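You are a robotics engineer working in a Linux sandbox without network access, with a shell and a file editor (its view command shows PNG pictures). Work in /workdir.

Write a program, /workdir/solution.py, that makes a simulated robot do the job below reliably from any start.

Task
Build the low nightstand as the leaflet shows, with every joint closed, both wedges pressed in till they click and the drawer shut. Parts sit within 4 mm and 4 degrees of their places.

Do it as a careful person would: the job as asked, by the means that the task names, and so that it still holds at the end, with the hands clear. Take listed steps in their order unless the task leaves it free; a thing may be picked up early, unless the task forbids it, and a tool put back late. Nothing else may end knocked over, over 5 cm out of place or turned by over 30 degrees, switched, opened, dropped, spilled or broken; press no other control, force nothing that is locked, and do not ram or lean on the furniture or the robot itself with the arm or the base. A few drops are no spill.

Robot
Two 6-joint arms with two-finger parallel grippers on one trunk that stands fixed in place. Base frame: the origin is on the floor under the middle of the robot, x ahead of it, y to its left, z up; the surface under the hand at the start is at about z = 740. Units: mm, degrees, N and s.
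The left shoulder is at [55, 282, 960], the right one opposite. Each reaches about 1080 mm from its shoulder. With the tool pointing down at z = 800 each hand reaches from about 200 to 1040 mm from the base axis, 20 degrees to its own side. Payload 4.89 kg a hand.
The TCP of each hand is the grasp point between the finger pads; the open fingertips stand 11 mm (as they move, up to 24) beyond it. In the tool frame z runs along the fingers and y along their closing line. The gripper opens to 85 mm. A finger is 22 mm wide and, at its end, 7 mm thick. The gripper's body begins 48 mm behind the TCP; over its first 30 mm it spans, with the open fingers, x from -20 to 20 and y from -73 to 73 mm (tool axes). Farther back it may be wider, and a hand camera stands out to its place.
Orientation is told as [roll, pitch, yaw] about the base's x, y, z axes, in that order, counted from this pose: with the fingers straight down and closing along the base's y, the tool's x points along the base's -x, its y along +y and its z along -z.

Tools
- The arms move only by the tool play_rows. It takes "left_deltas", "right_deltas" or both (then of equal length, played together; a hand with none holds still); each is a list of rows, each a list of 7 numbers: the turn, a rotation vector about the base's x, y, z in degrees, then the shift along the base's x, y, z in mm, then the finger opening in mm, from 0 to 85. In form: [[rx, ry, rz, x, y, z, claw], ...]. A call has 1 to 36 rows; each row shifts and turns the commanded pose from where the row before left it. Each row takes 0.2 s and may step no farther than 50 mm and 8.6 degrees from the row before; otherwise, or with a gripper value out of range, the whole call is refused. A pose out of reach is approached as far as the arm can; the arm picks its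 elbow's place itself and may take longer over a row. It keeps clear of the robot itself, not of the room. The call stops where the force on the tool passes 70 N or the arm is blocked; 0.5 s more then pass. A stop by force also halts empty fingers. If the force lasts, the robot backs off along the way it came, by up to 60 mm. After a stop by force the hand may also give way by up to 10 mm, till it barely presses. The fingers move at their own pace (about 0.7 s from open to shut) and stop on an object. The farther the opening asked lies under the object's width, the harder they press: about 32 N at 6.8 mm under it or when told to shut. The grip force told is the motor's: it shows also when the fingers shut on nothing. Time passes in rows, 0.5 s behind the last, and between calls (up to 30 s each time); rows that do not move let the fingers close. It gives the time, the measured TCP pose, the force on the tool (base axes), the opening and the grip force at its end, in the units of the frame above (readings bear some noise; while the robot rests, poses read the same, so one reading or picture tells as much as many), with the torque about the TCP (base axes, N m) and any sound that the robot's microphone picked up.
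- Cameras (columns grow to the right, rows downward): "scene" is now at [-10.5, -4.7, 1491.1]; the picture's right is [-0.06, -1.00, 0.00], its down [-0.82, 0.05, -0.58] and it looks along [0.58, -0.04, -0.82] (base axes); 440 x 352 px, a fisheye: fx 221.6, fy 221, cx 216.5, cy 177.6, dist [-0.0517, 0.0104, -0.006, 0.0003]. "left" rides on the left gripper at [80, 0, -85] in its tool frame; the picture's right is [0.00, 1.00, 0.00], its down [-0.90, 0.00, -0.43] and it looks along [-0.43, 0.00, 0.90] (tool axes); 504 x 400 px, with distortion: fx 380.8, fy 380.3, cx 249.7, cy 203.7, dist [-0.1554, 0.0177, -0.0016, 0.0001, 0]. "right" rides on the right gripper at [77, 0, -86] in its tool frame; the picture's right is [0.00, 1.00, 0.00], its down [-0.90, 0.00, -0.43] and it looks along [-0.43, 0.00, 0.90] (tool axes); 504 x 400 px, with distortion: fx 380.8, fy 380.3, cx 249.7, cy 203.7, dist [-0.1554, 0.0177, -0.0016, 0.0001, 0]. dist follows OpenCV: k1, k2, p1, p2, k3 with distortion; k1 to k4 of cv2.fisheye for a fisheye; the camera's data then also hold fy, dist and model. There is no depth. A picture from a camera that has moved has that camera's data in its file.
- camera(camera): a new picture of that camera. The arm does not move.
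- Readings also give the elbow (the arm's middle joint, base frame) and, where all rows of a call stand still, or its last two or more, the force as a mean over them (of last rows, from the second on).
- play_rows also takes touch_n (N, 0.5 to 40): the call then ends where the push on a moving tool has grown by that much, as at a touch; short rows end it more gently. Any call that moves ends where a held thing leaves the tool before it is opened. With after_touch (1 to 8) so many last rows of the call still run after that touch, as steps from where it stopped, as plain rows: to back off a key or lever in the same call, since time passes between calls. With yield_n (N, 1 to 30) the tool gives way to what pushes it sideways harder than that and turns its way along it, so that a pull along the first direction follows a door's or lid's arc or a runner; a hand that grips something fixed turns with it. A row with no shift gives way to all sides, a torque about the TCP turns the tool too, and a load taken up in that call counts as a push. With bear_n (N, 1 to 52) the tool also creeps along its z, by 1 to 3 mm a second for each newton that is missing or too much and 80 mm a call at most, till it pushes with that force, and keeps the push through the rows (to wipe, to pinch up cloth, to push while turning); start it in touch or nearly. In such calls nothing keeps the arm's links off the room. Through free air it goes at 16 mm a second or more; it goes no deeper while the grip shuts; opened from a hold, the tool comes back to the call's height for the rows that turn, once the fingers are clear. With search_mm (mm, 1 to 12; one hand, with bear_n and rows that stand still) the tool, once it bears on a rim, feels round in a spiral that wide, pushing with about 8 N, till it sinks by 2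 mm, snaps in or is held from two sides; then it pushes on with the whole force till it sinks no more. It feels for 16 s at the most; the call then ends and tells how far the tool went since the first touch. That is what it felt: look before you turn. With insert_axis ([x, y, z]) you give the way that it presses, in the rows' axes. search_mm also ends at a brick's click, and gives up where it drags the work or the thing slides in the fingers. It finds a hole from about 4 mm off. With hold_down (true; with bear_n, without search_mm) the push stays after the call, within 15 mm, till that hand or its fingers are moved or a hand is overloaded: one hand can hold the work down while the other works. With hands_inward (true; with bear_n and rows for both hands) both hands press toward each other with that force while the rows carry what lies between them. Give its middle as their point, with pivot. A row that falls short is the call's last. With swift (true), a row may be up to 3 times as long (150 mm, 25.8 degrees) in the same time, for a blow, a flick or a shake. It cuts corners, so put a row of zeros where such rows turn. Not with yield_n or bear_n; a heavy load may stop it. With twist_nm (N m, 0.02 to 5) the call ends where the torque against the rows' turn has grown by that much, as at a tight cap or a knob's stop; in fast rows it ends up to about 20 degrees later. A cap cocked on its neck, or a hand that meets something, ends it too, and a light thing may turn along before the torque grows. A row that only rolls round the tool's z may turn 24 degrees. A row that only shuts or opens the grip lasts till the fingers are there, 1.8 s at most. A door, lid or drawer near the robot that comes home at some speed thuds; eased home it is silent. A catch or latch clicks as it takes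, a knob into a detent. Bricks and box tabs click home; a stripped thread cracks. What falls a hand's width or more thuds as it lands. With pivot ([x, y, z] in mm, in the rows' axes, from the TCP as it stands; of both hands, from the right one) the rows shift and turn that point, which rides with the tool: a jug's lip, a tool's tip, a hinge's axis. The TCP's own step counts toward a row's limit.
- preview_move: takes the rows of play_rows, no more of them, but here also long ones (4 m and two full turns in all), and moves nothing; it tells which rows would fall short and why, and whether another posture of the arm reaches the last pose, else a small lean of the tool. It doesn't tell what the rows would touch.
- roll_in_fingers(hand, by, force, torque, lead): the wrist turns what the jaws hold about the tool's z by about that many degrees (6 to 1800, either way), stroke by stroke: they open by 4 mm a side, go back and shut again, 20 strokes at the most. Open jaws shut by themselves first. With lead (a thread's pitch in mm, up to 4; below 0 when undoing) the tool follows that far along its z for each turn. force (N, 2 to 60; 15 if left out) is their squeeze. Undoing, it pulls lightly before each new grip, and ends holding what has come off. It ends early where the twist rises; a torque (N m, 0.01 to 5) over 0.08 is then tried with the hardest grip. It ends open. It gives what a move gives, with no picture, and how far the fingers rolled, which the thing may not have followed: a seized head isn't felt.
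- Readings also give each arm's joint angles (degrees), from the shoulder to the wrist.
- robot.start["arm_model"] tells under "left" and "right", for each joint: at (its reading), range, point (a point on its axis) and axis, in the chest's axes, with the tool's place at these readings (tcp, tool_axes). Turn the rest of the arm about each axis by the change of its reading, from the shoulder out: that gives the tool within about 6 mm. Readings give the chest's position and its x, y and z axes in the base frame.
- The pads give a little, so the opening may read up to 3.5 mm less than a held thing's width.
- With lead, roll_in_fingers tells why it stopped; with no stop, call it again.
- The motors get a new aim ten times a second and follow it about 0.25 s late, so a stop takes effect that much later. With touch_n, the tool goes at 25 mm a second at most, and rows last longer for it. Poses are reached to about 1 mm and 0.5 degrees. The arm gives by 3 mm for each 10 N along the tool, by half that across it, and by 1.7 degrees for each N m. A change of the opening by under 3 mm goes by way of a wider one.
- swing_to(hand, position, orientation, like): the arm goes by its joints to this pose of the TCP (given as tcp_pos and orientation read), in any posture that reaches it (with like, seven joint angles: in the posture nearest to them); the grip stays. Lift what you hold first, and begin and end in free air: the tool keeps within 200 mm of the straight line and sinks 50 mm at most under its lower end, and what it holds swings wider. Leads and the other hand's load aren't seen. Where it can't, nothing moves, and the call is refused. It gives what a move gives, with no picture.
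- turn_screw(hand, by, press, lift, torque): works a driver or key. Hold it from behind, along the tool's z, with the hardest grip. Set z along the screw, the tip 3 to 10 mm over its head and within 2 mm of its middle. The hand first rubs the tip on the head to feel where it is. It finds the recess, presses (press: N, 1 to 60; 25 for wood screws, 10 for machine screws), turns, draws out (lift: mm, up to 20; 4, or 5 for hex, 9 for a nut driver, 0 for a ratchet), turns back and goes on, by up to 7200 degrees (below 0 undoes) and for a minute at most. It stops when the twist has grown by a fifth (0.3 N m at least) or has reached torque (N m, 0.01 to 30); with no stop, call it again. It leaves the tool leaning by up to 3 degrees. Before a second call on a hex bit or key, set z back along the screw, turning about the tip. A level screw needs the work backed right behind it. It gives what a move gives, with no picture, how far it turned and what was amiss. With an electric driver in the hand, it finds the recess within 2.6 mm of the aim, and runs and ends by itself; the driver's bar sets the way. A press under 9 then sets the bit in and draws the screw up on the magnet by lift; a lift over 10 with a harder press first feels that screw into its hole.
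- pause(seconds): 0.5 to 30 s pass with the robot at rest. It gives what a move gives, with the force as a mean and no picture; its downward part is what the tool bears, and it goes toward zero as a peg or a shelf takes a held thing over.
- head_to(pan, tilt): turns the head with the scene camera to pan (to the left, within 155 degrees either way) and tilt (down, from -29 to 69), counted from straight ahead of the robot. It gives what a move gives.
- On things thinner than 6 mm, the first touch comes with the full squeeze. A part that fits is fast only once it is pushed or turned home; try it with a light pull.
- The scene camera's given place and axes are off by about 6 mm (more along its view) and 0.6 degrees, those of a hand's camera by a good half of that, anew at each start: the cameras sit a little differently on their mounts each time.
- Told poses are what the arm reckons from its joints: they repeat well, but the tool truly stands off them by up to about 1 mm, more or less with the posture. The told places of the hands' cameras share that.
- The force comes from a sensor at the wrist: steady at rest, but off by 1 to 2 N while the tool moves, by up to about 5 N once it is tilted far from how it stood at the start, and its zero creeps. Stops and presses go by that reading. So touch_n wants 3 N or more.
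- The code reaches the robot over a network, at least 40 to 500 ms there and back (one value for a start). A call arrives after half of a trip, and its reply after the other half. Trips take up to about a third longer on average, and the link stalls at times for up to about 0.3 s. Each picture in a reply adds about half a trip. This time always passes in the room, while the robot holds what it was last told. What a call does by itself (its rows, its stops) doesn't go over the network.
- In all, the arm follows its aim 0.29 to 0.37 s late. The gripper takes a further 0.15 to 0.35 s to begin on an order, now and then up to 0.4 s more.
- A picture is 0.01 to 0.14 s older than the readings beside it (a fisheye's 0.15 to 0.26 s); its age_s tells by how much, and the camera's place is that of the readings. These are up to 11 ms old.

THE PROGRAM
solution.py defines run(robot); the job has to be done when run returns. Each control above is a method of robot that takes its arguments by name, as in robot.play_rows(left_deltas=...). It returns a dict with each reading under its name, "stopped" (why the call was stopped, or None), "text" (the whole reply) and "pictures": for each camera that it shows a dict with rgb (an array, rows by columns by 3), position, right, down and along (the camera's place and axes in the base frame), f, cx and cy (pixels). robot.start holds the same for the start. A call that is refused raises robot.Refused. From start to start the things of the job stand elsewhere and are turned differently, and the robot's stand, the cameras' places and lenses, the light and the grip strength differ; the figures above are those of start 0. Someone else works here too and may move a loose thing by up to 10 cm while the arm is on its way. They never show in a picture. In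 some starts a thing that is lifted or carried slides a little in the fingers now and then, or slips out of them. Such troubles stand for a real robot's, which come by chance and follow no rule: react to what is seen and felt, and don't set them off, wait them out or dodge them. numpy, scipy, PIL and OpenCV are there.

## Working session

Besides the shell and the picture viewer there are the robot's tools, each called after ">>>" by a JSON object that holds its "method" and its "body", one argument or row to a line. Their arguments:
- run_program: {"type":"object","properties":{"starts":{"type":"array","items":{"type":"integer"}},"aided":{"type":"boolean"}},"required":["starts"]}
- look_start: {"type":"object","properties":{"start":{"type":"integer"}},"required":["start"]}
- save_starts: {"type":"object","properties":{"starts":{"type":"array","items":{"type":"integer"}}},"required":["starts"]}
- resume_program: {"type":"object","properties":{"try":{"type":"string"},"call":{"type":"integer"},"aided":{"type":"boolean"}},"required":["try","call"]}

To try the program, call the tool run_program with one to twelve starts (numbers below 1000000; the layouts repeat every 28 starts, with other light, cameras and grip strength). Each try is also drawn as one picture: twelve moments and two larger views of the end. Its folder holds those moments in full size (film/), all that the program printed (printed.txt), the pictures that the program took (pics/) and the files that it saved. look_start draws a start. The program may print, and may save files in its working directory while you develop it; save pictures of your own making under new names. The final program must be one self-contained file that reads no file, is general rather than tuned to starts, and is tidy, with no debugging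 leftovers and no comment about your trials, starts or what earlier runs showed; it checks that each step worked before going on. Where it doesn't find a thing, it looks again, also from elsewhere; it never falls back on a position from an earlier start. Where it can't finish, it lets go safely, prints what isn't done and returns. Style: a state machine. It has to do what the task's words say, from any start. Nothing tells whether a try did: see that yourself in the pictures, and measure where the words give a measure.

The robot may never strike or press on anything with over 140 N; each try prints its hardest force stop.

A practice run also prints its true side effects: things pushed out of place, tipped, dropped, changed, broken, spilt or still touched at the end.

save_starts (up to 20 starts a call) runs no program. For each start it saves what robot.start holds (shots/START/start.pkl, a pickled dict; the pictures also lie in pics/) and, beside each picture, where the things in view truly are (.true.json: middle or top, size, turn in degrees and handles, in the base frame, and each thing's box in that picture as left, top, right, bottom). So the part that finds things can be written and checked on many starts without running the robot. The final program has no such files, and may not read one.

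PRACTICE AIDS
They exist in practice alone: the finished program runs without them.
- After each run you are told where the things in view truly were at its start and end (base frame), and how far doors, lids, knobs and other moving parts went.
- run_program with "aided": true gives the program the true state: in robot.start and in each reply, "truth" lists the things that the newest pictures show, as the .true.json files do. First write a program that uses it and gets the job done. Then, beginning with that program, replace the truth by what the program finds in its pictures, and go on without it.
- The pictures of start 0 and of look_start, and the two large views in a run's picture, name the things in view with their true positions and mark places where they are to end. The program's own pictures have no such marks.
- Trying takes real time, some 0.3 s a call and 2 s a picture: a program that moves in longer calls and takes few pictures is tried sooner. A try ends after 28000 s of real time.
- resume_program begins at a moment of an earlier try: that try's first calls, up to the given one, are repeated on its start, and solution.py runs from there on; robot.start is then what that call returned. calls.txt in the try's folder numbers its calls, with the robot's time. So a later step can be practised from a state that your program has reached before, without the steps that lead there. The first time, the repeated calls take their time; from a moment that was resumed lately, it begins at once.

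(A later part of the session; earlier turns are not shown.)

```bash
cd /workdir; awk '/^## 1[0-9][0-9] JOIN left post/{p=1} p' runs/039_start8/log.txt | head -44 | cut -c1-175; awk '/does not go in/{p=1} p' runs/039_start8/log.txt | head -70 | grep -E "^##|^!!|FIT|ALL|STEP|doubt|align|touch_n': 4" | cut -c1-160; grep -c "" /dev/null; for f in runs/03[89]_start*/log.txt; do awk -v f=$f '/^## /{if(j&&n>45)printf "%s %s:%d ",f,j,n; j=""; if($3=="JOIN"){j=$4"_"$5; s=$2}} /^[0-9]+ t=/{n=$1-s}' $f; done; echo
```

```text
## 156 JOIN left post t=470
157 t=481.1  Rx36 d=[185.0, 62.0, 181.5] c=0 -> [1020.7, -130.0, 1023.3] [-79.2, -83.5, 95.3] F[-2.1, 1.0, 0.3] M[-0.06, 0.21, -0.18] w=33.9 g=34.3 
158 t=484.1  Rx11 d=[8.8, -92.6, -116.1] c=0 -> [1030.4, -223.0, 907.2] [-0.2, -60.3, -23.6] F[-1.0, 1.9, -2.3] M[-0.1, -0.1, -0.09] w=33.9 g=35.0 
159 t=484.1 camera{'camera': 'right'} 
   FIT post 1 n=108 share=0.99 moved [ 0.1 -0.   1.   0.   0.  -0.2] mine-true [2.7, 0.2, 0.8] tilt 0
160 t=488.7  Lx15 d=[429.1, -386.1, -146.5] c=56 -> [929.6, -7.4, 982.7] [0.0, -32.3, -63.8] F[-1.1, -0.9, 0.2] M[0.13, -0.11, 0.06] w=56.9 g=0.0 
161 t=488.7 camera{'camera': 'left'} 
   doubt 6.56 -> 1.95 with 1 views, 0.2s
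   FIT post 2 n=187 share=0.86 moved [ 0.4  0.   0.4 -0.  -0.2 -0. ] mine-true [2.5, -0.1, 0.6] tilt 0
   ALL post 2 n=187 share=0.86 moved [ 0.1  0.   0.  -0.  -0.1 -0. ] mine-true [2.5, -0.1, 0.5] tilt 0
   ALL base 2 n=212 share=0.89 moved [-0.1  1.2  0.  -0.   0.   0. ] mine-true [1.0, 1.1, 0.0] tilt 0
   view errors [[-0.3, -0.1, -0.0], [1.4, 0.1, -0.7]]
162 t=493.6  Lx15 d=[-429.0, 386.5, 147.8] c=56 -> [500.5, 379.6, 1130.6] [0.0, -0.2, 0.4] F[0.1, -0.5, 0.6] M[0.05, 0.01, 0.02] w=56.9 g=0.0 
163 t=494.7 {'touch_n': 8} Rx2 d=[-0.4, 1.7, -9.4] c=0 -> [1029.7, -221.1, 898.0] [-0.4, -59.8, -24.0] F[-1.0, 1.3, -1.9] M[-0.05, -0.08, -0.03] w=33.9 g=35.2 
164 t=496.7 {'touch_n': 4} Rx8 d=[-0.0, 0.0, -9.8] c=0 -> [1030.1, -221.2, 894.5] [-0.4, -59.8, -24.0] F[-0.7, 1.5, 0.5] M[-0.07, -0.11, -0.05] w=33.9 g=33.9 ["stopped in row 
165 t=497.8  Rx2 d=[0.9, -0.5, 2.5] c=0 -> [1030.1, -221.3, 897.4] [-0.4, -59.7, -24.0] F[-1.2, 1.4, -2.4] M[-0.07, -0.15, -0.02] w=33.9 g=34.8 
166 t=499.6 {'touch_n': 4} Rx8 d=[-0.0, 0.0, -9.2] c=0 -> [1030.4, -221.4, 894.4] [-0.4, -59.8, -24.0] F[-0.7, 1.1, 0.4] M[0.0, -0.08, 0.0] w=33.9 g=35.1 ["stopped in row 5 (r
167 t=500.8  Rx2 d=[-2.0, 0.9, 2.6] c=0 -> [1028.6, -220.1, 897.0] [-0.4, -59.8, -24.0] F[-1.1, 0.9, -2.0] M[0.0, -0.08, 0.04] w=33.9 g=34.8 
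168 t=502.5 {'touch_n': 4} Rx7 d=[-0.0, 0.0, -8.8] c=0 -> [1028.5, -220.6, 894.7] [-0.4, -59.8, -24.0] F[-0.7, 1.3, 0.2] M[-0.05, -0.15, -0.03] w=33.9 g=35.4 ["stopped in row 
169 t=503.6  Rx2 d=[1.8, 0.8, 2.3] c=0 -> [1030.9, -219.8, 896.7] [-0.4, -59.8, -24.0] F[-1.5, 1.8, -1.8] M[-0.08, -0.1, -0.05] w=33.9 g=35.0 
170 t=505.4 {'touch_n': 4} Rx7 d=[-0.0, 0.0, -8.5] c=0 -> [1030.3, -219.7, 894.8] [-0.3, -59.9, -24.1] F[0.3, 0.7, -0.3] M[-0.05, -0.21, -0.02] w=33.9 g=35.1 ["stopped in row 
171 t=506.6  Rx2 d=[-1.2, -2.7, 2.2] c=0 -> [1029.3, -223.1, 896.6] [-0.4, -59.7, -24.0] F[-0.7, 1.2, -2.5] M[-0.07, -0.13, -0.04] w=33.9 g=34.7 
172 t=508.3 {'touch_n': 4} Rx7 d=[-0.0, 0.0, -8.4] c=0 -> [1029.6, -222.7, 894.6] [-0.4, -59.8, -24.0] F[-1.0, 1.1, 0.0] M[-0.05, -0.11, -0.01] w=33.9 g=34.7 ["stopped in row 
173 t=509.5  Rx2 d=[1.9, 2.3, 2.4] c=0 -> [1031.1, -220.1, 896.8] [-0.4, -59.8, -24.0] F[-0.7, 1.4, -1.5] M[-0.03, -0.03, -0.05] w=33.9 g=35.1 
174 t=511.2 {'touch_n': 4} Rx7 d=[-0.0, 0.0, -8.6] c=0 -> [1031.1, -220.1, 894.7] [-0.3, -59.9, -24.1] F[-1.0, 1.9, 0.2] M[-0.09, -0.17, -0.07] w=33.9 g=34.4 ["stopped in row 
175 t=512.4  Rx2 d=[-3.2, -1.7, 2.3] c=0 -> [1028.2, -222.3, 896.9] [-0.4, -59.7, -24.0] F[-1.6, 1.9, -2.7] M[-0.12, -0.2, -0.07] w=33.9 g=34.8 
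176 t=514.1 {'touch_n': 4} Rx7 d=[-0.0, 0.0, -8.7] c=0 -> [1028.5, -222.3, 894.7] [-0.4, -59.8, -24.0] F[-1.5, 1.5, 0.5] M[-0.05, -0.11, -0.02] w=33.9 g=35.0 ["stopped in row 
177 t=515.3  Rx2 d=[1.9, -0.6, 2.3] c=0 -> [1029.6, -222.3, 896.4] [-0.4, -59.7, -24.0] F[-1.1, 1.1, -3.0] M[-0.08, -0.23, 0.01] w=33.9 g=34.8 
178 t=517.0 {'touch_n': 4} Rx7 d=[-0.0, 0.0, -8.2] c=0 -> [1029.8, -222.1, 894.6] [-0.4, -59.8, -24.0] F[-1.0, 1.9, -0.1] M[-0.11, -0.19, -0.09] w=33.9 g=35.1 ["stopped in row
179 t=518.2  Rx2 d=[-0.8, 2.8, 2.4] c=0 -> [1029.0, -220.2, 896.5] [-0.4, -59.7, -24.0] F[-0.8, 1.4, -1.9] M[-0.04, -0.07, -0.05] w=33.9 g=34.8 
180 t=519.9 {'touch_n': 4} Rx7 d=[-0.0, 0.0, -8.3] c=0 -> [1028.9, -219.8, 894.8] [-0.4, -59.9, -24.0] F[-1.6, 1.2, 0.5] M[-0.09, -0.2, 0.0] w=33.9 g=34.9 ["stopped in row 6 (
181 t=520.9  Rx1 d=[0.0, -0.0, 3.4] c=0 -> [1029.4, -219.9, 897.3] [-0.4, -59.7, -24.0] F[-1.5, 0.0, -2.8] M[0.02, -0.22, 0.12] w=33.9 g=34.7 
182 t=522.0  Rx2 d=[1.0, -3.1, 9.9] c=0 -> [1030.7, -223.2, 907.1] [-0.1, -60.2, -23.8] F[-1.1, 1.8, -2.6] M[-0.12, -0.17, -0.09] w=33.9 g=34.7 
183 t=522.0 camera{'camera': 'right'} 
   FIT post 1 n=107 share=0.99 moved [-0.4  0.  -0.2 -0.   0.3 -0.1] mine-true [2.2, -0.0, 0.8] tilt 0
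184 t=527.4  Lx15 d=[428.6, -386.9, -147.9] c=56 -> [929.0, -6.0, 983.0] [-0.2, -32.4, -63.1] F[-0.9, -1.2, -0.3] M[0.14, -0.11, 0.07] w=56.9 g=0.0 
185 t=527.4 camera{'camera': 'left'} 
   doubt 6.56 -> 1.96 with 1 views, 0.1s
   FIT post 2 n=187 share=0.88 moved [ 0.5 -0.2  0.2 -0.1 -0.2 -0. ] mine-true [1.9, -0.0, -0.2] tilt 0
   ALL post 2 n=187 share=0.88 moved [ 0.1 -0.1  0.1 -0.1 -0.1 -0. ] mine-true [1.8, -0.1, -0.4] tilt 0
   ALL base 2 n=210 share=0.90 moved [-0.1  0.3  0.  -0.   0.  -0. ] mine-true [0.9, 1.4, 0.0] tilt 0
   view errors [[-0.2, -0.1, -0.0], [1.3, -0.1, -0.8]]
186 t=533.0  Lx15 d=[-428.6, 385.1, 146.8] c=56 -> [501.3, 377.7, 1129.6] [0.0, -0.2, -0.3] F[0.2, -0.7, 0.6] M[0.1, 0.02, 0.02] w=56.9 g=0.0 
187 t=534.3 {'touch_n': 8} Rx3 d=[-0.2, 2.5, -9.8] c=0 -> [1029.4, -221.0, 898.3] [-0.1, -60.2, -23.8] F[-1.3, 0.8, -1.9] M[0.0, -0.12, 0.04] w=33.9 g=34.9 
!! TROUBLE 234 JOIN the left post does not go in
## 235 FIND left post t=606
   STEP JOIN hand 1 w 34.0 cover 0.82 [ 8. -0. 82.] [-0.86  0.   -0.5 ] station None None 0.1s
## 235 JOIN left post t=606
   FIT post 1 n=107 share=0.99 moved [ 0.2  0.1 -0.3  0.   0.1 -0. ] mine-true [2.2, -0.1, 0.5] tilt 0
   doubt 6.57 -> 1.96 with 1 views, 0.1s
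   FIT post 2 n=188 share=0.87 moved [ 0.3  0.5 -0.1  0.  -0.   0. ] mine-true [2.1, -0.7, 0.3] tilt 0
   ALL post 2 n=188 share=0.87 moved [ 0.1  0.2 -0.1  0.  -0.1  0. ] mine-true [2.0, -0.4, 0.3] tilt 0
   ALL base 2 n=208 share=0.91 moved [-0.1  0.5  0.  -0.   0.   0. ] mine-true [1.3, 1.4, 0.0] tilt 0
      align [[-1.33, 0.4, -0.46]]
      align [[0.26, -0.21, -0.46]]
244 t=622.6 {'touch_n': 4} Rx8 d=[-0.0, -0.0, -9.5] c=0 -> [1030.8, -221.9, 894.8] [-0.1, -59.7, -24.0] F[0.4, 1.3, -0.2] M[-0.05, -0.11, -0.08] w=33.9 g=35.2 [
246 t=625.9 {'touch_n': 4} Rx7 d=[-0.0, -0.0, -8.4] c=0 -> [1031.9, -222.6, 887.3] [-0.6, -59.7, -23.6] F[-0.8, -0.3, -1.3] M[-0.1, -0.02, 0.01] w=33.9 g=35.0 
## 249 CHECK left post t=632
   doubt 2.31 -> 0.59 with 2 views, 1.9s
   FIT post 3 n=426 share=0.84 moved [ 0.3 -1.6  0.8 -0.1 -0.1 -0.5] mine-true [1.4, 0.7, 1.8] tilt 0
   ALL post 3 n=426 share=0.84 moved [-0.   0.1 -0.4  0.   0.  -0. ] mine-true [1.4, 0.8, 1.4] tilt 0
   ALL base 3 n=385 share=0.91 moved [-0.5 -1.5  0.  -0.   0.   0. ] mine-true [0.8, -0.0, 0.0] tilt 0
## 255 TOW lowest back board t=648
   FIT post 1 n=132 share=0.98 moved [-0.7  0.2 -0.   0.   0.2 -0.1] mine-true [1.5, 0.4, 1.3] tilt 0
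   doubt 62.34 -> 1.02 with 2 views, 2.0s
   FIT base 2 n=1101 share=0.73 moved [-0.3 -0.5 -0.  -0.  -0.   0. ] mine-true [0.7, -0.5, -0.0] tilt 0
   STEP PICK_UP hand 0 w 8.0 cover 1.00 [ 0. 95. 74.] [-0.   -0.71 -0.71] station [930. -59. 908.] 2413 9.0s
## 268 PICK_UP lowest back board t=688
   FIT back board 1 n=95 share=0.81 moved [-0.4  0.2  0.  -0.  -0.  -0.1] mine-true [-0.0, 0.6, -0.0] tilt 0
   FIT back board 1 n=94 share=0.98 moved [ 0.1 -0.2  0.3 -0.  -0.4 -0. ] mine-true [-0.0, 0.3, 0.6] tilt 0
0
runs/038_start19/log.txt left_post:51 runs/038_start31/log.txt right_post:67 runs/039_start1/log.txt left_post:75 runs/039_start11/log.txt left_post:75 runs/039_start3/log.txt left_post:54 runs/039_start8/log.txt left_post:79 
```

```bash
cd /workdir; ls; wc -l src/*.py; grep -n "probes" src/*.py; sed -n 1,200p src/j_joints.py
```

```text
__pycache__
bak
dev
pics
runs
shots
solution.py
src
start0
   289 src/a_geometry.py
    96 src/a_kinematics.py
    59 src/b_parts.py
   428 src/c_vision.py
   287 src/d_motion.py
    32 src/e_bench.py
   387 src/f_finding.py
   126 src/g_grasps.py
   410 src/h_planning.py
   167 src/i_handling.py
   304 src/j_joints.py
   196 src/z_machine.py
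  2781 total
src/j_joints.py:16:    probes = [(1.4 * x, 1.4 * y, 0) for x, y in ((1, 0), (-1, 0), (0, 1), (0, -1), (1, 1), (-1, -1), (1, -1), (-1, 1))]
src/j_joints.py:127:        for probe in ((0, 0, 0), *self.probes):
src/j_joints.py:275:    probes = [(0, 2, 0), (0, -2, 0), (3, 0, 0), (-3, 0, 0)]
src/j_joints.py:282:    leeway, lead, probes = (8, 3, 3, 2, 2, 2), 20, [(0, 0, 3), (0, 2, 0), (0, -2, 0), (0, 0, -3)]


# ---------------------------------------------------------------------------
# The joints, in the base's frame
# ---------------------------------------------------------------------------
class Joint:
    """The place of one part in the nightstand, and the way of putting it there."""
    shape = None
    turns = [np.eye(4)]   # the turns that leave the part the same
    inward = -Z           # the direction in which it goes home
    way = ()              # shifts from the seat: where the hand lets go, places it passes, where it starts
    entry = ()            # the shift at which the part is about to meet its mates
    tips = ()             # the points of the part that have to find their way in
    play = (1, 1, 4)      # and by how much they may miss it
    lead = 10             # how far from the entry it has surely found its way
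    probes = [(1.4 * x, 1.4 * y, 0) for x, y in ((1, 0), (-1, 0), (0, 1), (0, -1), (1, 1), (-1, -1), (1, -1), (-1, 1))]
    pushes = (8, 16)      # the forces with which the hand tries to bring it in
    drop = 2.5            # how far it may be short of its depth when it is let go
    leeway = (3, 3, 8, 2, 2, 2)   # how far from its seat it may then be
    button = ()           # the point at which it is pressed home
    press_force = 20      # and how hard

    def __init__(self, bench, name, seat, mates=()):
        self.bench, self.name, self.seat, self.mates = bench, name, seat, mates
        self.part, self.presses, self.closed = None, 0, False

    def preference(self, grasps):
        """Costs of grasps that do not suit the joint."""
        return 0.0

    def guides(self):
        """The things that the part goes into, with their leeway."""
        return {mate.part: SEATED for mate in self.mates} or {self.bench.base: SETTLED}

    def aim(self, by=(0, 0, 0)):
        """The seat so shifted, where the mates as last seen put it."""
        nominal = shift(*by) @ self.seat
        tips = place(nominal, self.tips)
        errors = [mate.part.local @ inv(mate.seat) for mate in self.mates if mate.part] or [np.eye(4)]
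        if len(errors) == 1:
            middle, found, yaw = tips.mean(0), place(errors[0], tips.mean(0)), heading(errors[0])
        else:
            nearest = [tips[norm(tips[:, :2] - mate.seat[:2, 3], axis=1).argmin()] for mate in self.mates]
            ends = np.array([place(error, tip) for error, tip in zip(errors, nearest)])
            middle, found = np.mean(nearest, 0), ends.mean(0)
            yaw = np.degrees(np.cross(unit(nearest[1] - nearest[0]), unit(ends[1] - ends[0]))[2])
        return self.bench.base.pose @ shift(*found) @ spin(Z, yaw) @ shift(*-middle) @ nominal

    def passages(self):
        """The ways by which the part can get to its seat, each as poses from the last to the first."""
        return [[self.aim(by) for by in self.way]]

    def costs(self, transfer, among):
        """For each of the part's turns, the costs of making the joint with each hold."""
        among = among + self.preference(transfer.grasps)
        return np.array([np.min([transfer.along(np.array(poses) @ same, among) for poses in self.passages()], 0)
                         + among + transfer.rolling(self.aim() @ same) for same in self.turns])

    def error(self, part, by=(0, 0, 0)):
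        """How far the part's tips are from the seat so shifted, in the base's axes."""
        return (place(part.pose, self.tips) - place(self.aim(by), self.tips)) @ self.bench.base.pose[:3, :3]

    def short(self, part, by=(0, 0, 0)):
        """How far the part has yet to go to the seat so shifted."""
        return -(self.error(part, by) @ self.inward).min()

    def in_line(self, part, by):
        """Whether the part is within so many mm of its way in."""
        errors = self.error(part)
        return (norm(np.cross(errors, self.inward), axis=1).max() < by and gap(part.pose, self.aim())[1] < 1.5 * by
                and self.short(part) < norm(self.entry) + by - 4)

    def question(self, part, spread, scales):
        return Question({part: spread, **self.guides()}, self.bench.things, place(part.pose, self.tips),
                        self.bench.base.pose[:3, :3].T / np.array(scales)[:, None])

    def measure(self, hand):
        """Finds how the held part stands to its mates, with the other hand's camera too if need be."""
        part, views = hand.load, check_hold(hand)
        question = self.question(part, HELD, self.play)
        for view in views:
            question.add(view)
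        views += look_into(question, [hand.other], 0.7, 2)
        confirm(views, part, HELD, enough=WELL_SHOWN)
        confirm_all(views, question.spreads)
        tools = [hand.tool_for(self.aim(by)) for by in np.linspace(self.entry, self.way[0] - self.drop * self.inward, 8)]
        if Space(hand.arm, self.bench.solids([part]), part.clamped).tool_clearance(tools).min() < 0:
            raise NoWay(f"the {part.name} has shifted too far in the {hand.side} hand")
        beside = Space(hand.arm, hand.other.solids(), 85, part)
        if beside.tool_clearance(tools + [tools[-1] @ shift(z=-BACK_OFF)]).min() < SAFE_GAP:
            hand.other.park()

    def align(self, hand, by):
        """Brings the held part to the seat so shifted, to within the arm's finest steps; tells whether the way was free."""
        aim = self.aim(by)
        if hand.line(hand.tool_for(aim), 5, touch_n=8):
            return False
        for _ in range(4):
            pose = hand.load.pose
            askew = np.abs(turn_vector(aim[:3, :3] @ pose[:3, :3].T)).max() > 0.36
            off = (place(aim, self.tips) - place(pose, self.tips)).mean(0)
            if not askew and np.abs(off).max() < 0.62:
                break
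            hand.glide(hand.tool_for(aim if askew else moved(pose, off * (np.abs(off) > 0.5))), 5)
        return True

    def make(self, hand):
        """Puts the held part in and lets go of it."""
        part = hand.load
        hand.approach(hand.tool_for(self.aim(self.way[-1])))
        outset = hand.pose
        for _ in range(3):
            self.measure(hand)
            if self.enter(hand, part) and self.insert(hand, part):
                self.receive(part)
                let_go(hand, self.bench.base)
                return
            hand.glide(moved(hand.pose, min(self.short(part, self.entry), 0) * self.bench.base.pose[:3, :3] @ self.inward), 6)
            hand.glide(outset, 6)
        raise Trouble(f"the {self.name} does not go in")

    def enter(self, hand, part):
        """Tries gently whether the part enters where it should, or else a little beside that."""
        if not self.align(hand, self.entry):
            return False
        start, axes = hand.pose, self.bench.base.pose[:3, :3]
        for probe in ((0, 0, 0), *self.probes):
            if any(probe):
                hand.play([moved(hand.pose, -3 * axes @ self.inward), moved(start, axes @ (probe + self.inward))])
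            self.advance(hand, self.lead + self.short(part, self.entry), 1.3, 4)
            if self.short(part, self.entry) < 2.5 - self.lead:
                return True
        return False

    def receive(self, part):
        self.part, self.presses = part, 0

    def advance(self, hand, length, step, force):
        """Moves the hand inward till it has gone so far or pushes so hard."""
        return hand.line(moved(hand.pose, length * self.bench.base.pose[:3, :3] @ self.inward), step, touch_n=force)

    def insert(self, hand, part):
        """Moves the part in till it bears, and tells whether it is then as deep as it should be."""
        for push in self.pushes:
            if self.short(part, self.way[0]) > 1.5:
                self.advance(hand, self.short(part, self.way[0]) + 1 + push / 3, 4, push)
        return self.short(part, self.way[0]) < self.drop

    def inspect(self):
        """Finds how the part that was put in sits."""
        part, hand = self.part, min(self.bench.hands, key=lambda hand: gap(hand.pose, self.part.pose)[0])
        left_at = self.error(part).mean(0) @ self.inward
        part.pose = self.aim(self.inward * left_at * (self.inward[2] == 0))
        question, views = self.question(part, self.leeway, (2, 2, 2) - np.abs(self.inward)), [hand.look()]
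        question.add(views[0])
        views += look_into(question, self.bench.hands, 0.7, 2)
        confirm(views, part, self.leeway, [self.aim(-depth * self.inward) for depth in np.arange(0, norm(self.entry), 14)])
        confirm_all(views, question.spreads)

    def is_home(self):
        return self.short(self.part) < 2

    def press(self):
        """Presses the part home with the fingertips."""
        part, inward = self.part, self.bench.base.pose[:3, :3] @ self.inward
        self.presses += 1
        found = fingertips_on(self.bench, part, place(part.pose, self.button), inward, self.short(part) * inward)
        if not found:
            raise Trouble(f"no hand can press the {self.name} home")
        hand, tool = found
        hand.glide(come_before(hand, part, inv(part.pose) @ tool, 0, ASKEW), 10, touch_n=12)
        start = hand.pose
        self.push_home(hand, self.short(part) + 20)
        part.pose = moved(part.pose, inward * np.clip((hand.pose - start)[:3, 3] @ inward - 8, 0, self.short(part)))
        hand.glide(moved(hand.pose, -20 * inward), 10)
        hand.glide(hand.pose @ shift(z=-BACK_OFF), 15, touch_n=12)

    def push_home(self, hand, length):
        self.advance(hand, length + self.press_force / 3, 4, self.press_force)


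class PostJoint(Joint):
    shape, way, entry, tips = POST, [(0, 0, 0), (0, 0, 48)], (0, 0, 38), [(0, 0, -34)]
    drop, button = 14, (0, 0, 298)

    def preference(self, grasps):
        heights, upward = grasps.poses[:, 2, 3], grasps.poses[:, 2, 2]
        return np.where((heights < 140) & (upward < 0.05), np.maximum(heights - 80, 0) / 60, np.inf)


class BoardJoint(Joint):
    shape, tips = BOARD, [(0, -122, 0), (0, 122, 0)]
    turns = [np.eye(4), spin(Z, 180), shift(z=90) @ spin(X, 180), shift(z=90) @ spin(Y, 180)]
    play, pushes, drop, button = (1.2, 1.2, 4), (8, 12), 10, (0, 0, 90)
    leeway, leans, dip = (0.6, 0.1, 8, 1, 0.3, 0.2), (38, -38), 5.4
    threading = [(2.5, 45, 3), (2.5, 32, 3), (-2.5, 32, 3), (-2.5, 26, 0), (0, 24, 0), (0, 7, 0), (0, -4, 0)]

    def __init__(self, bench, name, seat, mates):
        super().__init__(bench, name, seat, mates)
        self.depth = mates[0].seat[2, 3] + POST.solids[0, 2, 1] - seat[2, 3]
```

```bash
cd /workdir; ls runs | tail -30; for r in runs/039*start8 runs/039*start1 runs/039*start3 runs/039*start11 runs/038*start19; do echo == $r; grep -n -i "post" $r/printed.txt | head -30; done
```

```text
037_start4
037_start5
037_start6
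037_start7
037_start8
037_start9
038_start15
038_start16
038_start17
038_start18
038_start19
038_start30
038_start31
038_start33
038_start36
038_start37
038_start39
038_start42
039_start0
039_start1
039_start10
039_start11
039_start2
039_start3
039_start4
039_start5
039_start6
039_start7
039_start8
039_start9
== runs/039_start8
1:JOIN: the left post does not go in
== runs/039_start1
== runs/039_start3
1:PICK_UP: the post is not where it was
== runs/039_start11
== runs/038_start19
```

```bash
cd /workdir; sed -n 1,30p src/a_geometry.py; grep -n "fisheye" src/*.py dev/*.py; awk 'length>124 {print FILENAME": "FNR": "length}' src/*.py; cat dev/build.py; cat dev/mk.sh
```

```text
import collections
import contextlib
import copy
import enum
import functools
import itertools
import re

import cv2
import numpy as np
from scipy.optimize import least_squares
from scipy.sparse.csgraph import dijkstra
from scipy.spatial import ConvexHull
from scipy.spatial.transform import Rotation

# ---------------------------------------------------------------------------
# Frames (4 x 4 matrices; mm and degrees)
# ---------------------------------------------------------------------------
X, Y, Z = np.eye(3)
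TOOL_DOWN = np.diag([-1.0, 1.0, -1.0])
inv = np.linalg.inv
norm = np.linalg.norm


def frame(rotation=None, origin=(0, 0, 0)):
    out = np.eye(4)
    if rotation is not None:
        out[:3, :3] = rotation
    out[:3, 3] = origin
    return out
src/c_vision.py:34:        self.fisheye = picture.get("model") == "fisheye"
src/c_vision.py:65:        if self.fisheye:
dev/env.py:13:    return np.ascontiguousarray(im[::-1, ::-1]) if not v.fisheye else im
src/b_parts.py: 22: 131
src/c_vision.py: 207: 129
src/c_vision.py: 331: 132
src/d_motion.py: 78: 134
src/d_motion.py: 104: 129
src/d_motion.py: 124: 132
src/f_finding.py: 54: 126
src/f_finding.py: 97: 139
src/f_finding.py: 117: 126
src/f_finding.py: 210: 129
src/f_finding.py: 272: 128
src/f_finding.py: 334: 128
src/h_planning.py: 47: 132
src/h_planning.py: 74: 148
src/h_planning.py: 84: 126
src/h_planning.py: 214: 127
src/h_planning.py: 237: 130
src/h_planning.py: 324: 127
src/h_planning.py: 327: 125
src/h_planning.py: 334: 130
src/i_handling.py: 57: 130
src/j_joints.py: 118: 126
src/j_joints.py: 230: 128
src/j_joints.py: 302: 128
src/z_machine.py: 6: 125
"""python dev/build.py [extra files...] -> solution.py"""
import sys, glob
files = sorted(glob.glob('/workdir/src/*.py')) + sys.argv[1:]
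open('/workdir/solution.py', 'w').write(''.join(open(f).read() + ('\n\n' if f in sys.argv else '') for f in files))
#!/bin/bash
# mk.sh [run-prefix call] [extra python]: dev build, optionally resuming from the last state at that call
cd /workdir; : > /tmp/extra.py
if [ -n "$1" ] && [ "$1" != - ]; then f=$(ls -tr /workdir/runs/$1*/state_$(printf %04d $2)_${4:-}*.pkl | tail -1); echo "RESUME = '$f'" >> /tmp/extra.py; echo $f; fi
[ -n "$3" ] && echo "$3" >> /tmp/extra.py
python dev/build.py dev/hook.py dev/main.py /tmp/extra.py && python -m py_compile solution.py
```

```bash
cd /workdir; ls runs/039_start8 | head -20; ls runs/039_start8 | wc -l; head -60 runs/039_start8/calls.txt | cut -c1-260; cat dev/hook.py | head -80
```

```text
calls.txt
film
film.png
log.txt
ov
pics
printed.txt
solution.py
state_0000_SURVEY.pkl
state_0026_CHOOSE.pkl
state_0034_SET_DOWN.pkl
state_0042_CHOOSE.pkl
state_0050_JOIN.pkl
state_0062_CHECK.pkl
state_0069_CHOOSE.pkl
state_0069_SLIDE.pkl
state_0078_CHOOSE.pkl
state_0086_SET_DOWN.pkl
state_0094_CHOOSE.pkl
state_0094_SLIDE.pkl
65
1 2.4 s play_rows
2 2.5 s camera
3 5.4 s play_rows
4 5.6 s camera
5 8.3 s play_rows
6 8.4 s camera
7 10.4 s play_rows
8 10.6 s camera
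9 14.5 s play_rows
10 14.6 s camera
11 17.4 s play_rows
12 17.6 s camera
13 20.1 s play_rows
14 22.6 s play_rows
15 22.8 s camera
16 25.2 s play_rows
17 25.4 s camera
18 28.4 s play_rows
19 28.5 s camera
20 31.4 s play_rows
21 31.6 s camera
22 35.3 s play_rows
23 35.4 s camera
24 38.1 s play_rows
25 38.3 s camera
26 41.3 s play_rows
27 75.5 s play_rows
28 75.6 s camera
29 79.3 s play_rows
30 81.5 s play_rows
31 83.3 s play_rows
32 83.4 s camera
33 88.4 s play_rows
34 88.6 s camera
35 96.4 s play_rows
36 101.9 s play_rows
37 102.1 s camera
38 104.1 s play_rows
39 106.0 s play_rows
40 107.3 s play_rows
41 109.3 s play_rows
42 109.5 s camera
43 117.2 s play_rows
44 117.3 s camera
45 120.9 s play_rows
46 122.9 s play_rows
47 124.6 s play_rows
48 124.8 s camera
49 129.3 s play_rows
50 129.5 s camera
51 134.1 s play_rows
52 140.8 s play_rows
53 140.9 s camera
54 145.6 s play_rows
55 145.8 s camera
56 147.7 s play_rows
57 147.9 s camera
58 150.0 s play_rows
59 153.2 s play_rows
60 155.8 s play_rows

# ---- development aids (never part of the final program) ----
import pickle, time, sys, traceback
np.set_printoptions(suppress=True, linewidth=220, precision=2)
LOG = open('log.txt', 'w', buffering=1)
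def log(*a): print(*a, file=LOG)
class Proxy:
    def __init__(s, robot, n=0):
        s._r, s.n, s.start, s.Refused, s.truth, s.t = robot, n, robot.start, robot.Refused, None, 0
    def __getattr__(s, name):
        f = getattr(s._r, name)
        def call(**k):
            t0 = time.time()
            s.n += 1
            try: r = f(**k)
            except s.Refused as e:
                log(s.n, name, 'REFUSED', e); raise
            if r.get('truth'): s.truth = r['truth']
            o = {a: (np.round(b, 2).tolist() if not isinstance(b, (str, bool)) else b) for a, b in k.items() if not a.endswith('_deltas')}
            msg = ''
            for h in ('left', 'right'):
                if h + '_deltas' in k:
                    d = np.array(k[h + '_deltas'])
                    msg += f" {h[0].upper()}x{len(d)} d={d[:, 3:6].sum(0).round(1).tolist()} c={d[-1, 6]:.0f} -> {r[h + '_tcp_pos']} {r[h + '_orientation']} F{r[h + '_wrist_force']} M{r[h + '_moment']} w={r[h + '_width']} g={r[h + '_grip_force']}"
            extra = [l for l in r['text'].split('\n') if l and not l.startswith(('time', 'left_', 'right_', 'chest', 'head ', 'left joints', 'right joints'))] if name != 'camera' else ''
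            s.t = r.get('time', s.t)
            log(f"{s.n} t={s.t} {name if name != 'play_rows' else ''}{o or ''}{msg}", extra or '')
            return r
        return call
class _P(pickle.Pickler):
    def persistent_id(s, o):
        if isinstance(o, Proxy): return 'ROBOT'
        if isinstance(o, (type, Shape)) or type(o).__name__ in ('Kind', 'function'):
            for k, v in globals().items():
                if v is o: return k
class _U(pickle.Unpickler):
    def persistent_load(s, k): return s.robot if k == 'ROBOT' else globals()[k]
def save_state(robot, obj, tag):
    with open(f'state_{robot.n:04d}_{tag}.pkl', 'wb') as f: _P(f).dump(obj)
def load_state(robot, path):
    u = _U(open(path, 'rb')); u.robot = robot
    if robot is not None: robot.n = int(path.split('state_')[1][:4])
    b = u.load(); b.state = State[path.split('state_')[1][5:-4]]
    return b
def pose_text(T):
    return f"{T[:3, 3].round(1).tolist()} rot {turn_vector(T[:3, :3]).round(2).tolist()}"
def upgrade(builder):
    """bring the pickled state up to date with the source"""
    b = builder.bench; old = {j.name: j for j in builder.joints}; new = leaflet(b)
    for j in new:
        if j.name in old:
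            o = old[j.name]; j.part = o.part; j.closed = getattr(o, 'closed', bool(o.part))
            for k in ('presses', 'clicks_before'):
                if hasattr(o, k): setattr(j, k, getattr(o, k))
            if builder.joint is o: builder.joint = j
    builder.joints = new; builder.troubles = []; builder.states = 0
    for o, k, v in [(builder, 'missing', {}), (builder, 'path', None), (b, 'attempt', None), (b, 'failed', []), (b, 'clicks', 0)] + [(t, 'rested', None) for t in b.things]:
        if not hasattr(o, k): setattr(o, k, v)
```

```bash
cd /workdir; grep -n -A75 -m1 "JOIN.*left post\|left post.*JOIN" runs/039_start8/log.txt | cut -c1-250 | head -130; grep -n "^==\|STATE\|^--" runs/039_start8/log.txt | head -20
```

```text
236:## 156 JOIN left post t=470
237-157 t=481.1  Rx36 d=[185.0, 62.0, 181.5] c=0 -> [1020.7, -130.0, 1023.3] [-79.2, -83.5, 95.3] F[-2.1, 1.0, 0.3] M[-0.06, 0.21, -0.18] w=33.9 g=34.3 
238-158 t=484.1  Rx11 d=[8.8, -92.6, -116.1] c=0 -> [1030.4, -223.0, 907.2] [-0.2, -60.3, -23.6] F[-1.0, 1.9, -2.3] M[-0.1, -0.1, -0.09] w=33.9 g=35.0 
239-159 t=484.1 camera{'camera': 'right'} 
240-   FIT post 1 n=108 share=0.99 moved [ 0.1 -0.   1.   0.   0.  -0.2] mine-true [2.7, 0.2, 0.8] tilt 0
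241-160 t=488.7  Lx15 d=[429.1, -386.1, -146.5] c=56 -> [929.6, -7.4, 982.7] [0.0, -32.3, -63.8] F[-1.1, -0.9, 0.2] M[0.13, -0.11, 0.06] w=56.9 g=0.0 
242-161 t=488.7 camera{'camera': 'left'} 
243-   doubt 6.56 -> 1.95 with 1 views, 0.2s
244-   FIT post 2 n=187 share=0.86 moved [ 0.4  0.   0.4 -0.  -0.2 -0. ] mine-true [2.5, -0.1, 0.6] tilt 0
245-   ALL post 2 n=187 share=0.86 moved [ 0.1  0.   0.  -0.  -0.1 -0. ] mine-true [2.5, -0.1, 0.5] tilt 0
246-   ALL base 2 n=212 share=0.89 moved [-0.1  1.2  0.  -0.   0.   0. ] mine-true [1.0, 1.1, 0.0] tilt 0
247-   view errors [[-0.3, -0.1, -0.0], [1.4, 0.1, -0.7]]
248-162 t=493.6  Lx15 d=[-429.0, 386.5, 147.8] c=56 -> [500.5, 379.6, 1130.6] [0.0, -0.2, 0.4] F[0.1, -0.5, 0.6] M[0.05, 0.01, 0.02] w=56.9 g=0.0 
249-163 t=494.7 {'touch_n': 8} Rx2 d=[-0.4, 1.7, -9.4] c=0 -> [1029.7, -221.1, 898.0] [-0.4, -59.8, -24.0] F[-1.0, 1.3, -1.9] M[-0.05, -0.08, -0.03] w=33.9 g=35.2 
250-164 t=496.7 {'touch_n': 4} Rx8 d=[-0.0, 0.0, -9.8] c=0 -> [1030.1, -221.2, 894.5] [-0.4, -59.8, -24.0] F[-0.7, 1.5, 0.5] M[-0.07, -0.11, -0.05] w=33.9 g=33.9 ["stopped in row 6 (right hand): the force on the tool changed by as much as was asked; 
251-165 t=497.8  Rx2 d=[0.9, -0.5, 2.5] c=0 -> [1030.1, -221.3, 897.4] [-0.4, -59.7, -24.0] F[-1.2, 1.4, -2.4] M[-0.07, -0.15, -0.02] w=33.9 g=34.8 
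252-166 t=499.6 {'touch_n': 4} Rx8 d=[-0.0, 0.0, -9.2] c=0 -> [1030.4, -221.4, 894.4] [-0.4, -59.8, -24.0] F[-0.7, 1.1, 0.4] M[0.0, -0.08, 0.0] w=33.9 g=35.1 ["stopped in row 5 (right hand): the force on the tool changed by as much as was asked; the 
253-167 t=500.8  Rx2 d=[-2.0, 0.9, 2.6] c=0 -> [1028.6, -220.1, 897.0] [-0.4, -59.8, -24.0] F[-1.1, 0.9, -2.0] M[0.0, -0.08, 0.04] w=33.9 g=34.8 
254-168 t=502.5 {'touch_n': 4} Rx7 d=[-0.0, 0.0, -8.8] c=0 -> [1028.5, -220.6, 894.7] [-0.4, -59.8, -24.0] F[-0.7, 1.3, 0.2] M[-0.05, -0.15, -0.03] w=33.9 g=35.4 ["stopped in row 6 (right hand): the force on the tool changed by as much as was asked; 
255-169 t=503.6  Rx2 d=[1.8, 0.8, 2.3] c=0 -> [1030.9, -219.8, 896.7] [-0.4, -59.8, -24.0] F[-1.5, 1.8, -1.8] M[-0.08, -0.1, -0.05] w=33.9 g=35.0 
256-170 t=505.4 {'touch_n': 4} Rx7 d=[-0.0, 0.0, -8.5] c=0 -> [1030.3, -219.7, 894.8] [-0.3, -59.9, -24.1] F[0.3, 0.7, -0.3] M[-0.05, -0.21, -0.02] w=33.9 g=35.1 ["stopped in row 6 (right hand): the force on the tool changed by as much as was asked; 
257-171 t=506.6  Rx2 d=[-1.2, -2.7, 2.2] c=0 -> [1029.3, -223.1, 896.6] [-0.4, -59.7, -24.0] F[-0.7, 1.2, -2.5] M[-0.07, -0.13, -0.04] w=33.9 g=34.7 
258-172 t=508.3 {'touch_n': 4} Rx7 d=[-0.0, 0.0, -8.4] c=0 -> [1029.6, -222.7, 894.6] [-0.4, -59.8, -24.0] F[-1.0, 1.1, 0.0] M[-0.05, -0.11, -0.01] w=33.9 g=34.7 ["stopped in row 5 (right hand): the force on the tool changed by as much as was asked; 
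259-173 t=509.5  Rx2 d=[1.9, 2.3, 2.4] c=0 -> [1031.1, -220.1, 896.8] [-0.4, -59.8, -24.0] F[-0.7, 1.4, -1.5] M[-0.03, -0.03, -0.05] w=33.9 g=35.1 
260-174 t=511.2 {'touch_n': 4} Rx7 d=[-0.0, 0.0, -8.6] c=0 -> [1031.1, -220.1, 894.7] [-0.3, -59.9, -24.1] F[-1.0, 1.9, 0.2] M[-0.09, -0.17, -0.07] w=33.9 g=34.4 ["stopped in row 6 (right hand): the force on the tool changed by as much as was asked; 
261-175 t=512.4  Rx2 d=[-3.2, -1.7, 2.3] c=0 -> [1028.2, -222.3, 896.9] [-0.4, -59.7, -24.0] F[-1.6, 1.9, -2.7] M[-0.12, -0.2, -0.07] w=33.9 g=34.8 
262-176 t=514.1 {'touch_n': 4} Rx7 d=[-0.0, 0.0, -8.7] c=0 -> [1028.5, -222.3, 894.7] [-0.4, -59.8, -24.0] F[-1.5, 1.5, 0.5] M[-0.05, -0.11, -0.02] w=33.9 g=35.0 ["stopped in row 5 (right hand): the force on the tool changed by as much as was asked; 
263-177 t=515.3  Rx2 d=[1.9, -0.6, 2.3] c=0 -> [1029.6, -222.3, 896.4] [-0.4, -59.7, -24.0] F[-1.1, 1.1, -3.0] M[-0.08, -0.23, 0.01] w=33.9 g=34.8 
264-178 t=517.0 {'touch_n': 4} Rx7 d=[-0.0, 0.0, -8.2] c=0 -> [1029.8, -222.1, 894.6] [-0.4, -59.8, -24.0] F[-1.0, 1.9, -0.1] M[-0.11, -0.19, -0.09] w=33.9 g=35.1 ["stopped in row 5 (right hand): the force on the tool changed by as much as was asked;
265-179 t=518.2  Rx2 d=[-0.8, 2.8, 2.4] c=0 -> [1029.0, -220.2, 896.5] [-0.4, -59.7, -24.0] F[-0.8, 1.4, -1.9] M[-0.04, -0.07, -0.05] w=33.9 g=34.8 
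266-180 t=519.9 {'touch_n': 4} Rx7 d=[-0.0, 0.0, -8.3] c=0 -> [1028.9, -219.8, 894.8] [-0.4, -59.9, -24.0] F[-1.6, 1.2, 0.5] M[-0.09, -0.2, 0.0] w=33.9 g=34.9 ["stopped in row 6 (right hand): the force on the tool changed by as much as was asked; the
267-181 t=520.9  Rx1 d=[0.0, -0.0, 3.4] c=0 -> [1029.4, -219.9, 897.3] [-0.4, -59.7, -24.0] F[-1.5, 0.0, -2.8] M[0.02, -0.22, 0.12] w=33.9 g=34.7 
268-182 t=522.0  Rx2 d=[1.0, -3.1, 9.9] c=0 -> [1030.7, -223.2, 907.1] [-0.1, -60.2, -23.8] F[-1.1, 1.8, -2.6] M[-0.12, -0.17, -0.09] w=33.9 g=34.7 
269-183 t=522.0 camera{'camera': 'right'} 
270-   FIT post 1 n=107 share=0.99 moved [-0.4  0.  -0.2 -0.   0.3 -0.1] mine-true [2.2, -0.0, 0.8] tilt 0
271-184 t=527.4  Lx15 d=[428.6, -386.9, -147.9] c=56 -> [929.0, -6.0, 983.0] [-0.2, -32.4, -63.1] F[-0.9, -1.2, -0.3] M[0.14, -0.11, 0.07] w=56.9 g=0.0 
272-185 t=527.4 camera{'camera': 'left'} 
273-   doubt 6.56 -> 1.96 with 1 views, 0.1s
274-   FIT post 2 n=187 share=0.88 moved [ 0.5 -0.2  0.2 -0.1 -0.2 -0. ] mine-true [1.9, -0.0, -0.2] tilt 0
275-   ALL post 2 n=187 share=0.88 moved [ 0.1 -0.1  0.1 -0.1 -0.1 -0. ] mine-true [1.8, -0.1, -0.4] tilt 0
276-   ALL base 2 n=210 share=0.90 moved [-0.1  0.3  0.  -0.   0.  -0. ] mine-true [0.9, 1.4, 0.0] tilt 0
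277-   view errors [[-0.2, -0.1, -0.0], [1.3, -0.1, -0.8]]
278-186 t=533.0  Lx15 d=[-428.6, 385.1, 146.8] c=56 -> [501.3, 377.7, 1129.6] [0.0, -0.2, -0.3] F[0.2, -0.7, 0.6] M[0.1, 0.02, 0.02] w=56.9 g=0.0 
279-187 t=534.3 {'touch_n': 8} Rx3 d=[-0.2, 2.5, -9.8] c=0 -> [1029.4, -221.0, 898.3] [-0.1, -60.2, -23.8] F[-1.3, 0.8, -1.9] M[0.0, -0.12, 0.04] w=33.9 g=34.9 
280-188 t=535.3  Rx1 d=[0.3, 0.4, 0.0] c=0 -> [1029.8, -219.8, 897.8] [-0.5, -59.7, -23.9] F[-1.4, 1.0, -2.0] M[-0.02, -0.12, 0.03] w=33.9 g=34.8 
281-      align [[-0.61, 0.29, -0.56]]
282-189 t=537.2 {'touch_n': 4} Rx8 d=[-0.0, -0.0, -9.4] c=0 -> [1029.9, -220.2, 894.7] [-0.4, -59.8, -24.0] F[-0.7, 0.9, 0.2] M[-0.01, -0.12, -0.01] w=33.9 g=34.6 ["stopped in row 6 (right hand): the force on the tool changed by as much as was asked;
283-190 t=538.4  Rx2 d=[1.2, -0.2, 2.1] c=0 -> [1031.2, -220.2, 896.5] [-0.5, -59.7, -23.9] F[-0.8, 1.1, -1.9] M[-0.04, -0.07, -0.01] w=33.9 g=34.9 
284-191 t=540.1 {'touch_n': 4} Rx7 d=[-0.0, -0.0, -8.1] c=0 -> [1031.2, -220.2, 894.8] [-0.4, -59.8, -24.0] F[-1.3, 0.6, 0.4] M[0.01, -0.13, 0.06] w=33.9 g=35.1 ["stopped in row 5 (right hand): the force on the tool changed by as much as was asked; t
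285-192 t=541.2  Rx2 d=[-2.7, 1.0, 2.0] c=0 -> [1028.6, -219.1, 896.7] [-0.5, -59.7, -23.9] F[-0.6, 1.0, -2.0] M[-0.03, -0.07, -0.01] w=33.9 g=35.0 
286-193 t=542.9 {'touch_n': 4} Rx7 d=[-0.0, -0.0, -8.3] c=0 -> [1028.4, -219.2, 894.8] [-0.4, -59.8, -24.0] F[-1.2, 0.8, 1.2] M[0.02, -0.05, 0.02] w=33.9 g=35.4 ["stopped in row 5 (right hand): the force on the tool changed by as much as was asked; t
287-194 t=544.1  Rx2 d=[2.0, 0.7, 2.0] c=0 -> [1031.0, -219.4, 896.8] [-0.5, -59.6, -23.9] F[-0.7, 2.0, -2.2] M[-0.11, -0.11, -0.13] w=33.9 g=34.6 
288-195 t=545.8 {'touch_n': 4} Rx7 d=[-0.0, -0.0, -8.4] c=0 -> [1030.6, -218.7, 894.8] [-0.7, -59.4, -23.8] F[-1.6, 1.1, 0.0] M[-0.07, -0.23, 0.01] w=33.9 g=34.8 ["stopped in row 6 (right hand): the force on the tool changed by as much as was asked; 
289-196 t=547.0  Rx2 d=[-1.4, -2.4, 2.0] c=0 -> [1029.7, -220.9, 896.9] [-0.4, -59.8, -24.0] F[-1.5, 1.2, -2.0] M[-0.06, -0.12, 0.0] w=33.9 g=34.9 
290-197 t=548.7 {'touch_n': 4} Rx7 d=[-0.0, -0.0, -8.5] c=0 -> [1029.4, -221.1, 894.6] [-0.4, -59.8, -24.0] F[-0.8, 0.9, -0.4] M[-0.07, -0.2, -0.01] w=33.9 g=34.4 ["stopped in row 5 (right hand): the force on the tool changed by as much as was asked;
291-198 t=549.8  Rx2 d=[2.2, 2.0, 2.2] c=0 -> [1031.7, -219.1, 896.8] [-0.4, -59.8, -24.0] F[-1.4, 0.4, -1.7] M[0.02, -0.08, 0.09] w=33.9 g=34.8 
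292-199 t=551.6 {'touch_n': 4} Rx7 d=[-0.0, -0.0, -8.4] c=0 -> [1031.0, -218.9, 894.9] [-0.1, -60.1, -24.2] F[-1.0, 1.7, 0.2] M[-0.09, -0.12, -0.05] w=33.9 g=34.4 ["stopped in row 6 (right hand): the force on the tool changed by as much as was asked;
293-200 t=552.8  Rx2 d=[-3.0, -1.6, 1.9] c=0 -> [1028.4, -221.0, 896.6] [-0.7, -59.3, -23.8] F[-1.1, 1.8, -2.8] M[-0.12, -0.18, -0.08] w=33.9 g=35.2 
294-201 t=554.4 {'touch_n': 4} Rx7 d=[-0.0, -0.0, -8.2] c=0 -> [1028.5, -221.0, 894.7] [-0.6, -59.4, -23.8] F[-1.7, 1.9, 0.5] M[-0.07, -0.11, -0.05] w=33.9 g=34.6 ["stopped in row 5 (right hand): the force on the tool changed by as much as was asked;
295-202 t=555.6  Rx2 d=[2.0, -0.6, 2.1] c=0 -> [1030.6, -221.2, 896.4] [-0.7, -59.3, -23.7] F[-1.4, 1.5, -1.6] M[-0.04, -0.07, -0.03] w=33.9 g=34.4 
296-203 t=557.5 {'touch_n': 4} Rx7 d=[-0.0, -0.0, -8.0] c=0 -> [1030.1, -221.6, 894.7] [-0.6, -59.4, -23.9] F[-1.1, 1.0, 0.6] M[-0.03, -0.2, 0.03] w=33.9 g=34.9 ["stopped in row 6 (right hand): the force on the tool changed by as much as was asked; t
297-204 t=558.6  Rx2 d=[-1.0, 3.6, 2.1] c=0 -> [1029.4, -218.4, 896.5] [-0.4, -59.7, -24.0] F[-1.1, 1.4, -2.1] M[-0.07, -0.1, -0.04] w=33.9 g=34.7 
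298-205 t=560.3 {'touch_n': 4} Rx7 d=[-0.0, -0.0, -8.1] c=0 -> [1029.5, -217.4, 894.7] [-0.4, -59.8, -24.0] F[-1.0, 1.7, 0.2] M[-0.08, -0.13, -0.07] w=33.9 g=34.9 ["stopped in row 5 (right hand): the force on the tool changed by as much as was asked;
299-206 t=561.3  Rx1 d=[0.0, 0.0, 3.7] c=0 -> [1029.7, -217.3, 898.0] [-0.5, -59.7, -24.0] F[-0.6, 1.6, -2.5] M[-0.08, -0.12, -0.07] w=33.9 g=34.0 
300-207 t=562.4  Rx2 d=[0.7, -5.7, 9.2] c=0 -> [1030.8, -224.2, 907.8] [-0.1, -60.1, -23.8] F[-1.5, 1.3, -2.5] M[-0.07, -0.17, -0.01] w=33.9 g=34.1 
301-208 t=562.4 camera{'camera': 'right'} 
302-   FIT post 1 n=107 share=0.99 moved [-0.5  0.2 -0.3  0.1  0.1 -0. ] mine-true [2.4, 0.3, 1.0] tilt 0
303-209 t=567.4  Lx15 d=[428.8, -385.9, -146.8] c=56 -> [930.0, -7.7, 981.7] [0.3, -32.3, -63.6] F[-0.9, -0.8, 0.2] M[0.11, -0.1, 0.07] w=56.9 g=0.0 
304-210 t=567.4 camera{'camera': 'left'} 
305-   doubt 6.56 -> 1.95 with 1 views, 0.2s
306-   FIT post 2 n=188 share=0.88 moved [-0.5 -0.   0.2  0.  -0.1  0. ] mine-true [3.2, -1.8, -0.1] tilt 0
307-   ALL post 2 n=188 share=0.87 moved [ 0.3  0.   0.2  0.  -0.1  0. ] mine-true [3.2, -1.7, -0.4] tilt 0
308-   ALL base 2 n=207 share=0.91 moved [ 0.5 -0.5  0.  -0.   0.  -0. ] mine-true [1.4, 0.9, 0.0] tilt 0
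309-   view errors [[-0.2, -0.3, -0.1], [1.6, 0.2, -0.3]]
310-211 t=572.0  Lx15 d=[-429.3, 386.8, 147.5] c=56 -> [500.8, 379.1, 1129.7] [-0.4, -0.3, 0.1] F[0.3, 0.1, 0.4] M[-0.02, 0.04, 0.03] w=56.9 g=0.1 
311-212 t=573.4 {'touch_n': 8} Rx3 d=[-0.6, 2.4, -9.8] c=0 -> [1029.7, -220.8, 897.7] [-0.1, -60.1, -23.7] F[-1.7, 1.3, -1.8] M[-0.03, -0.13, 0.0] w=33.9 g=34.5 
```

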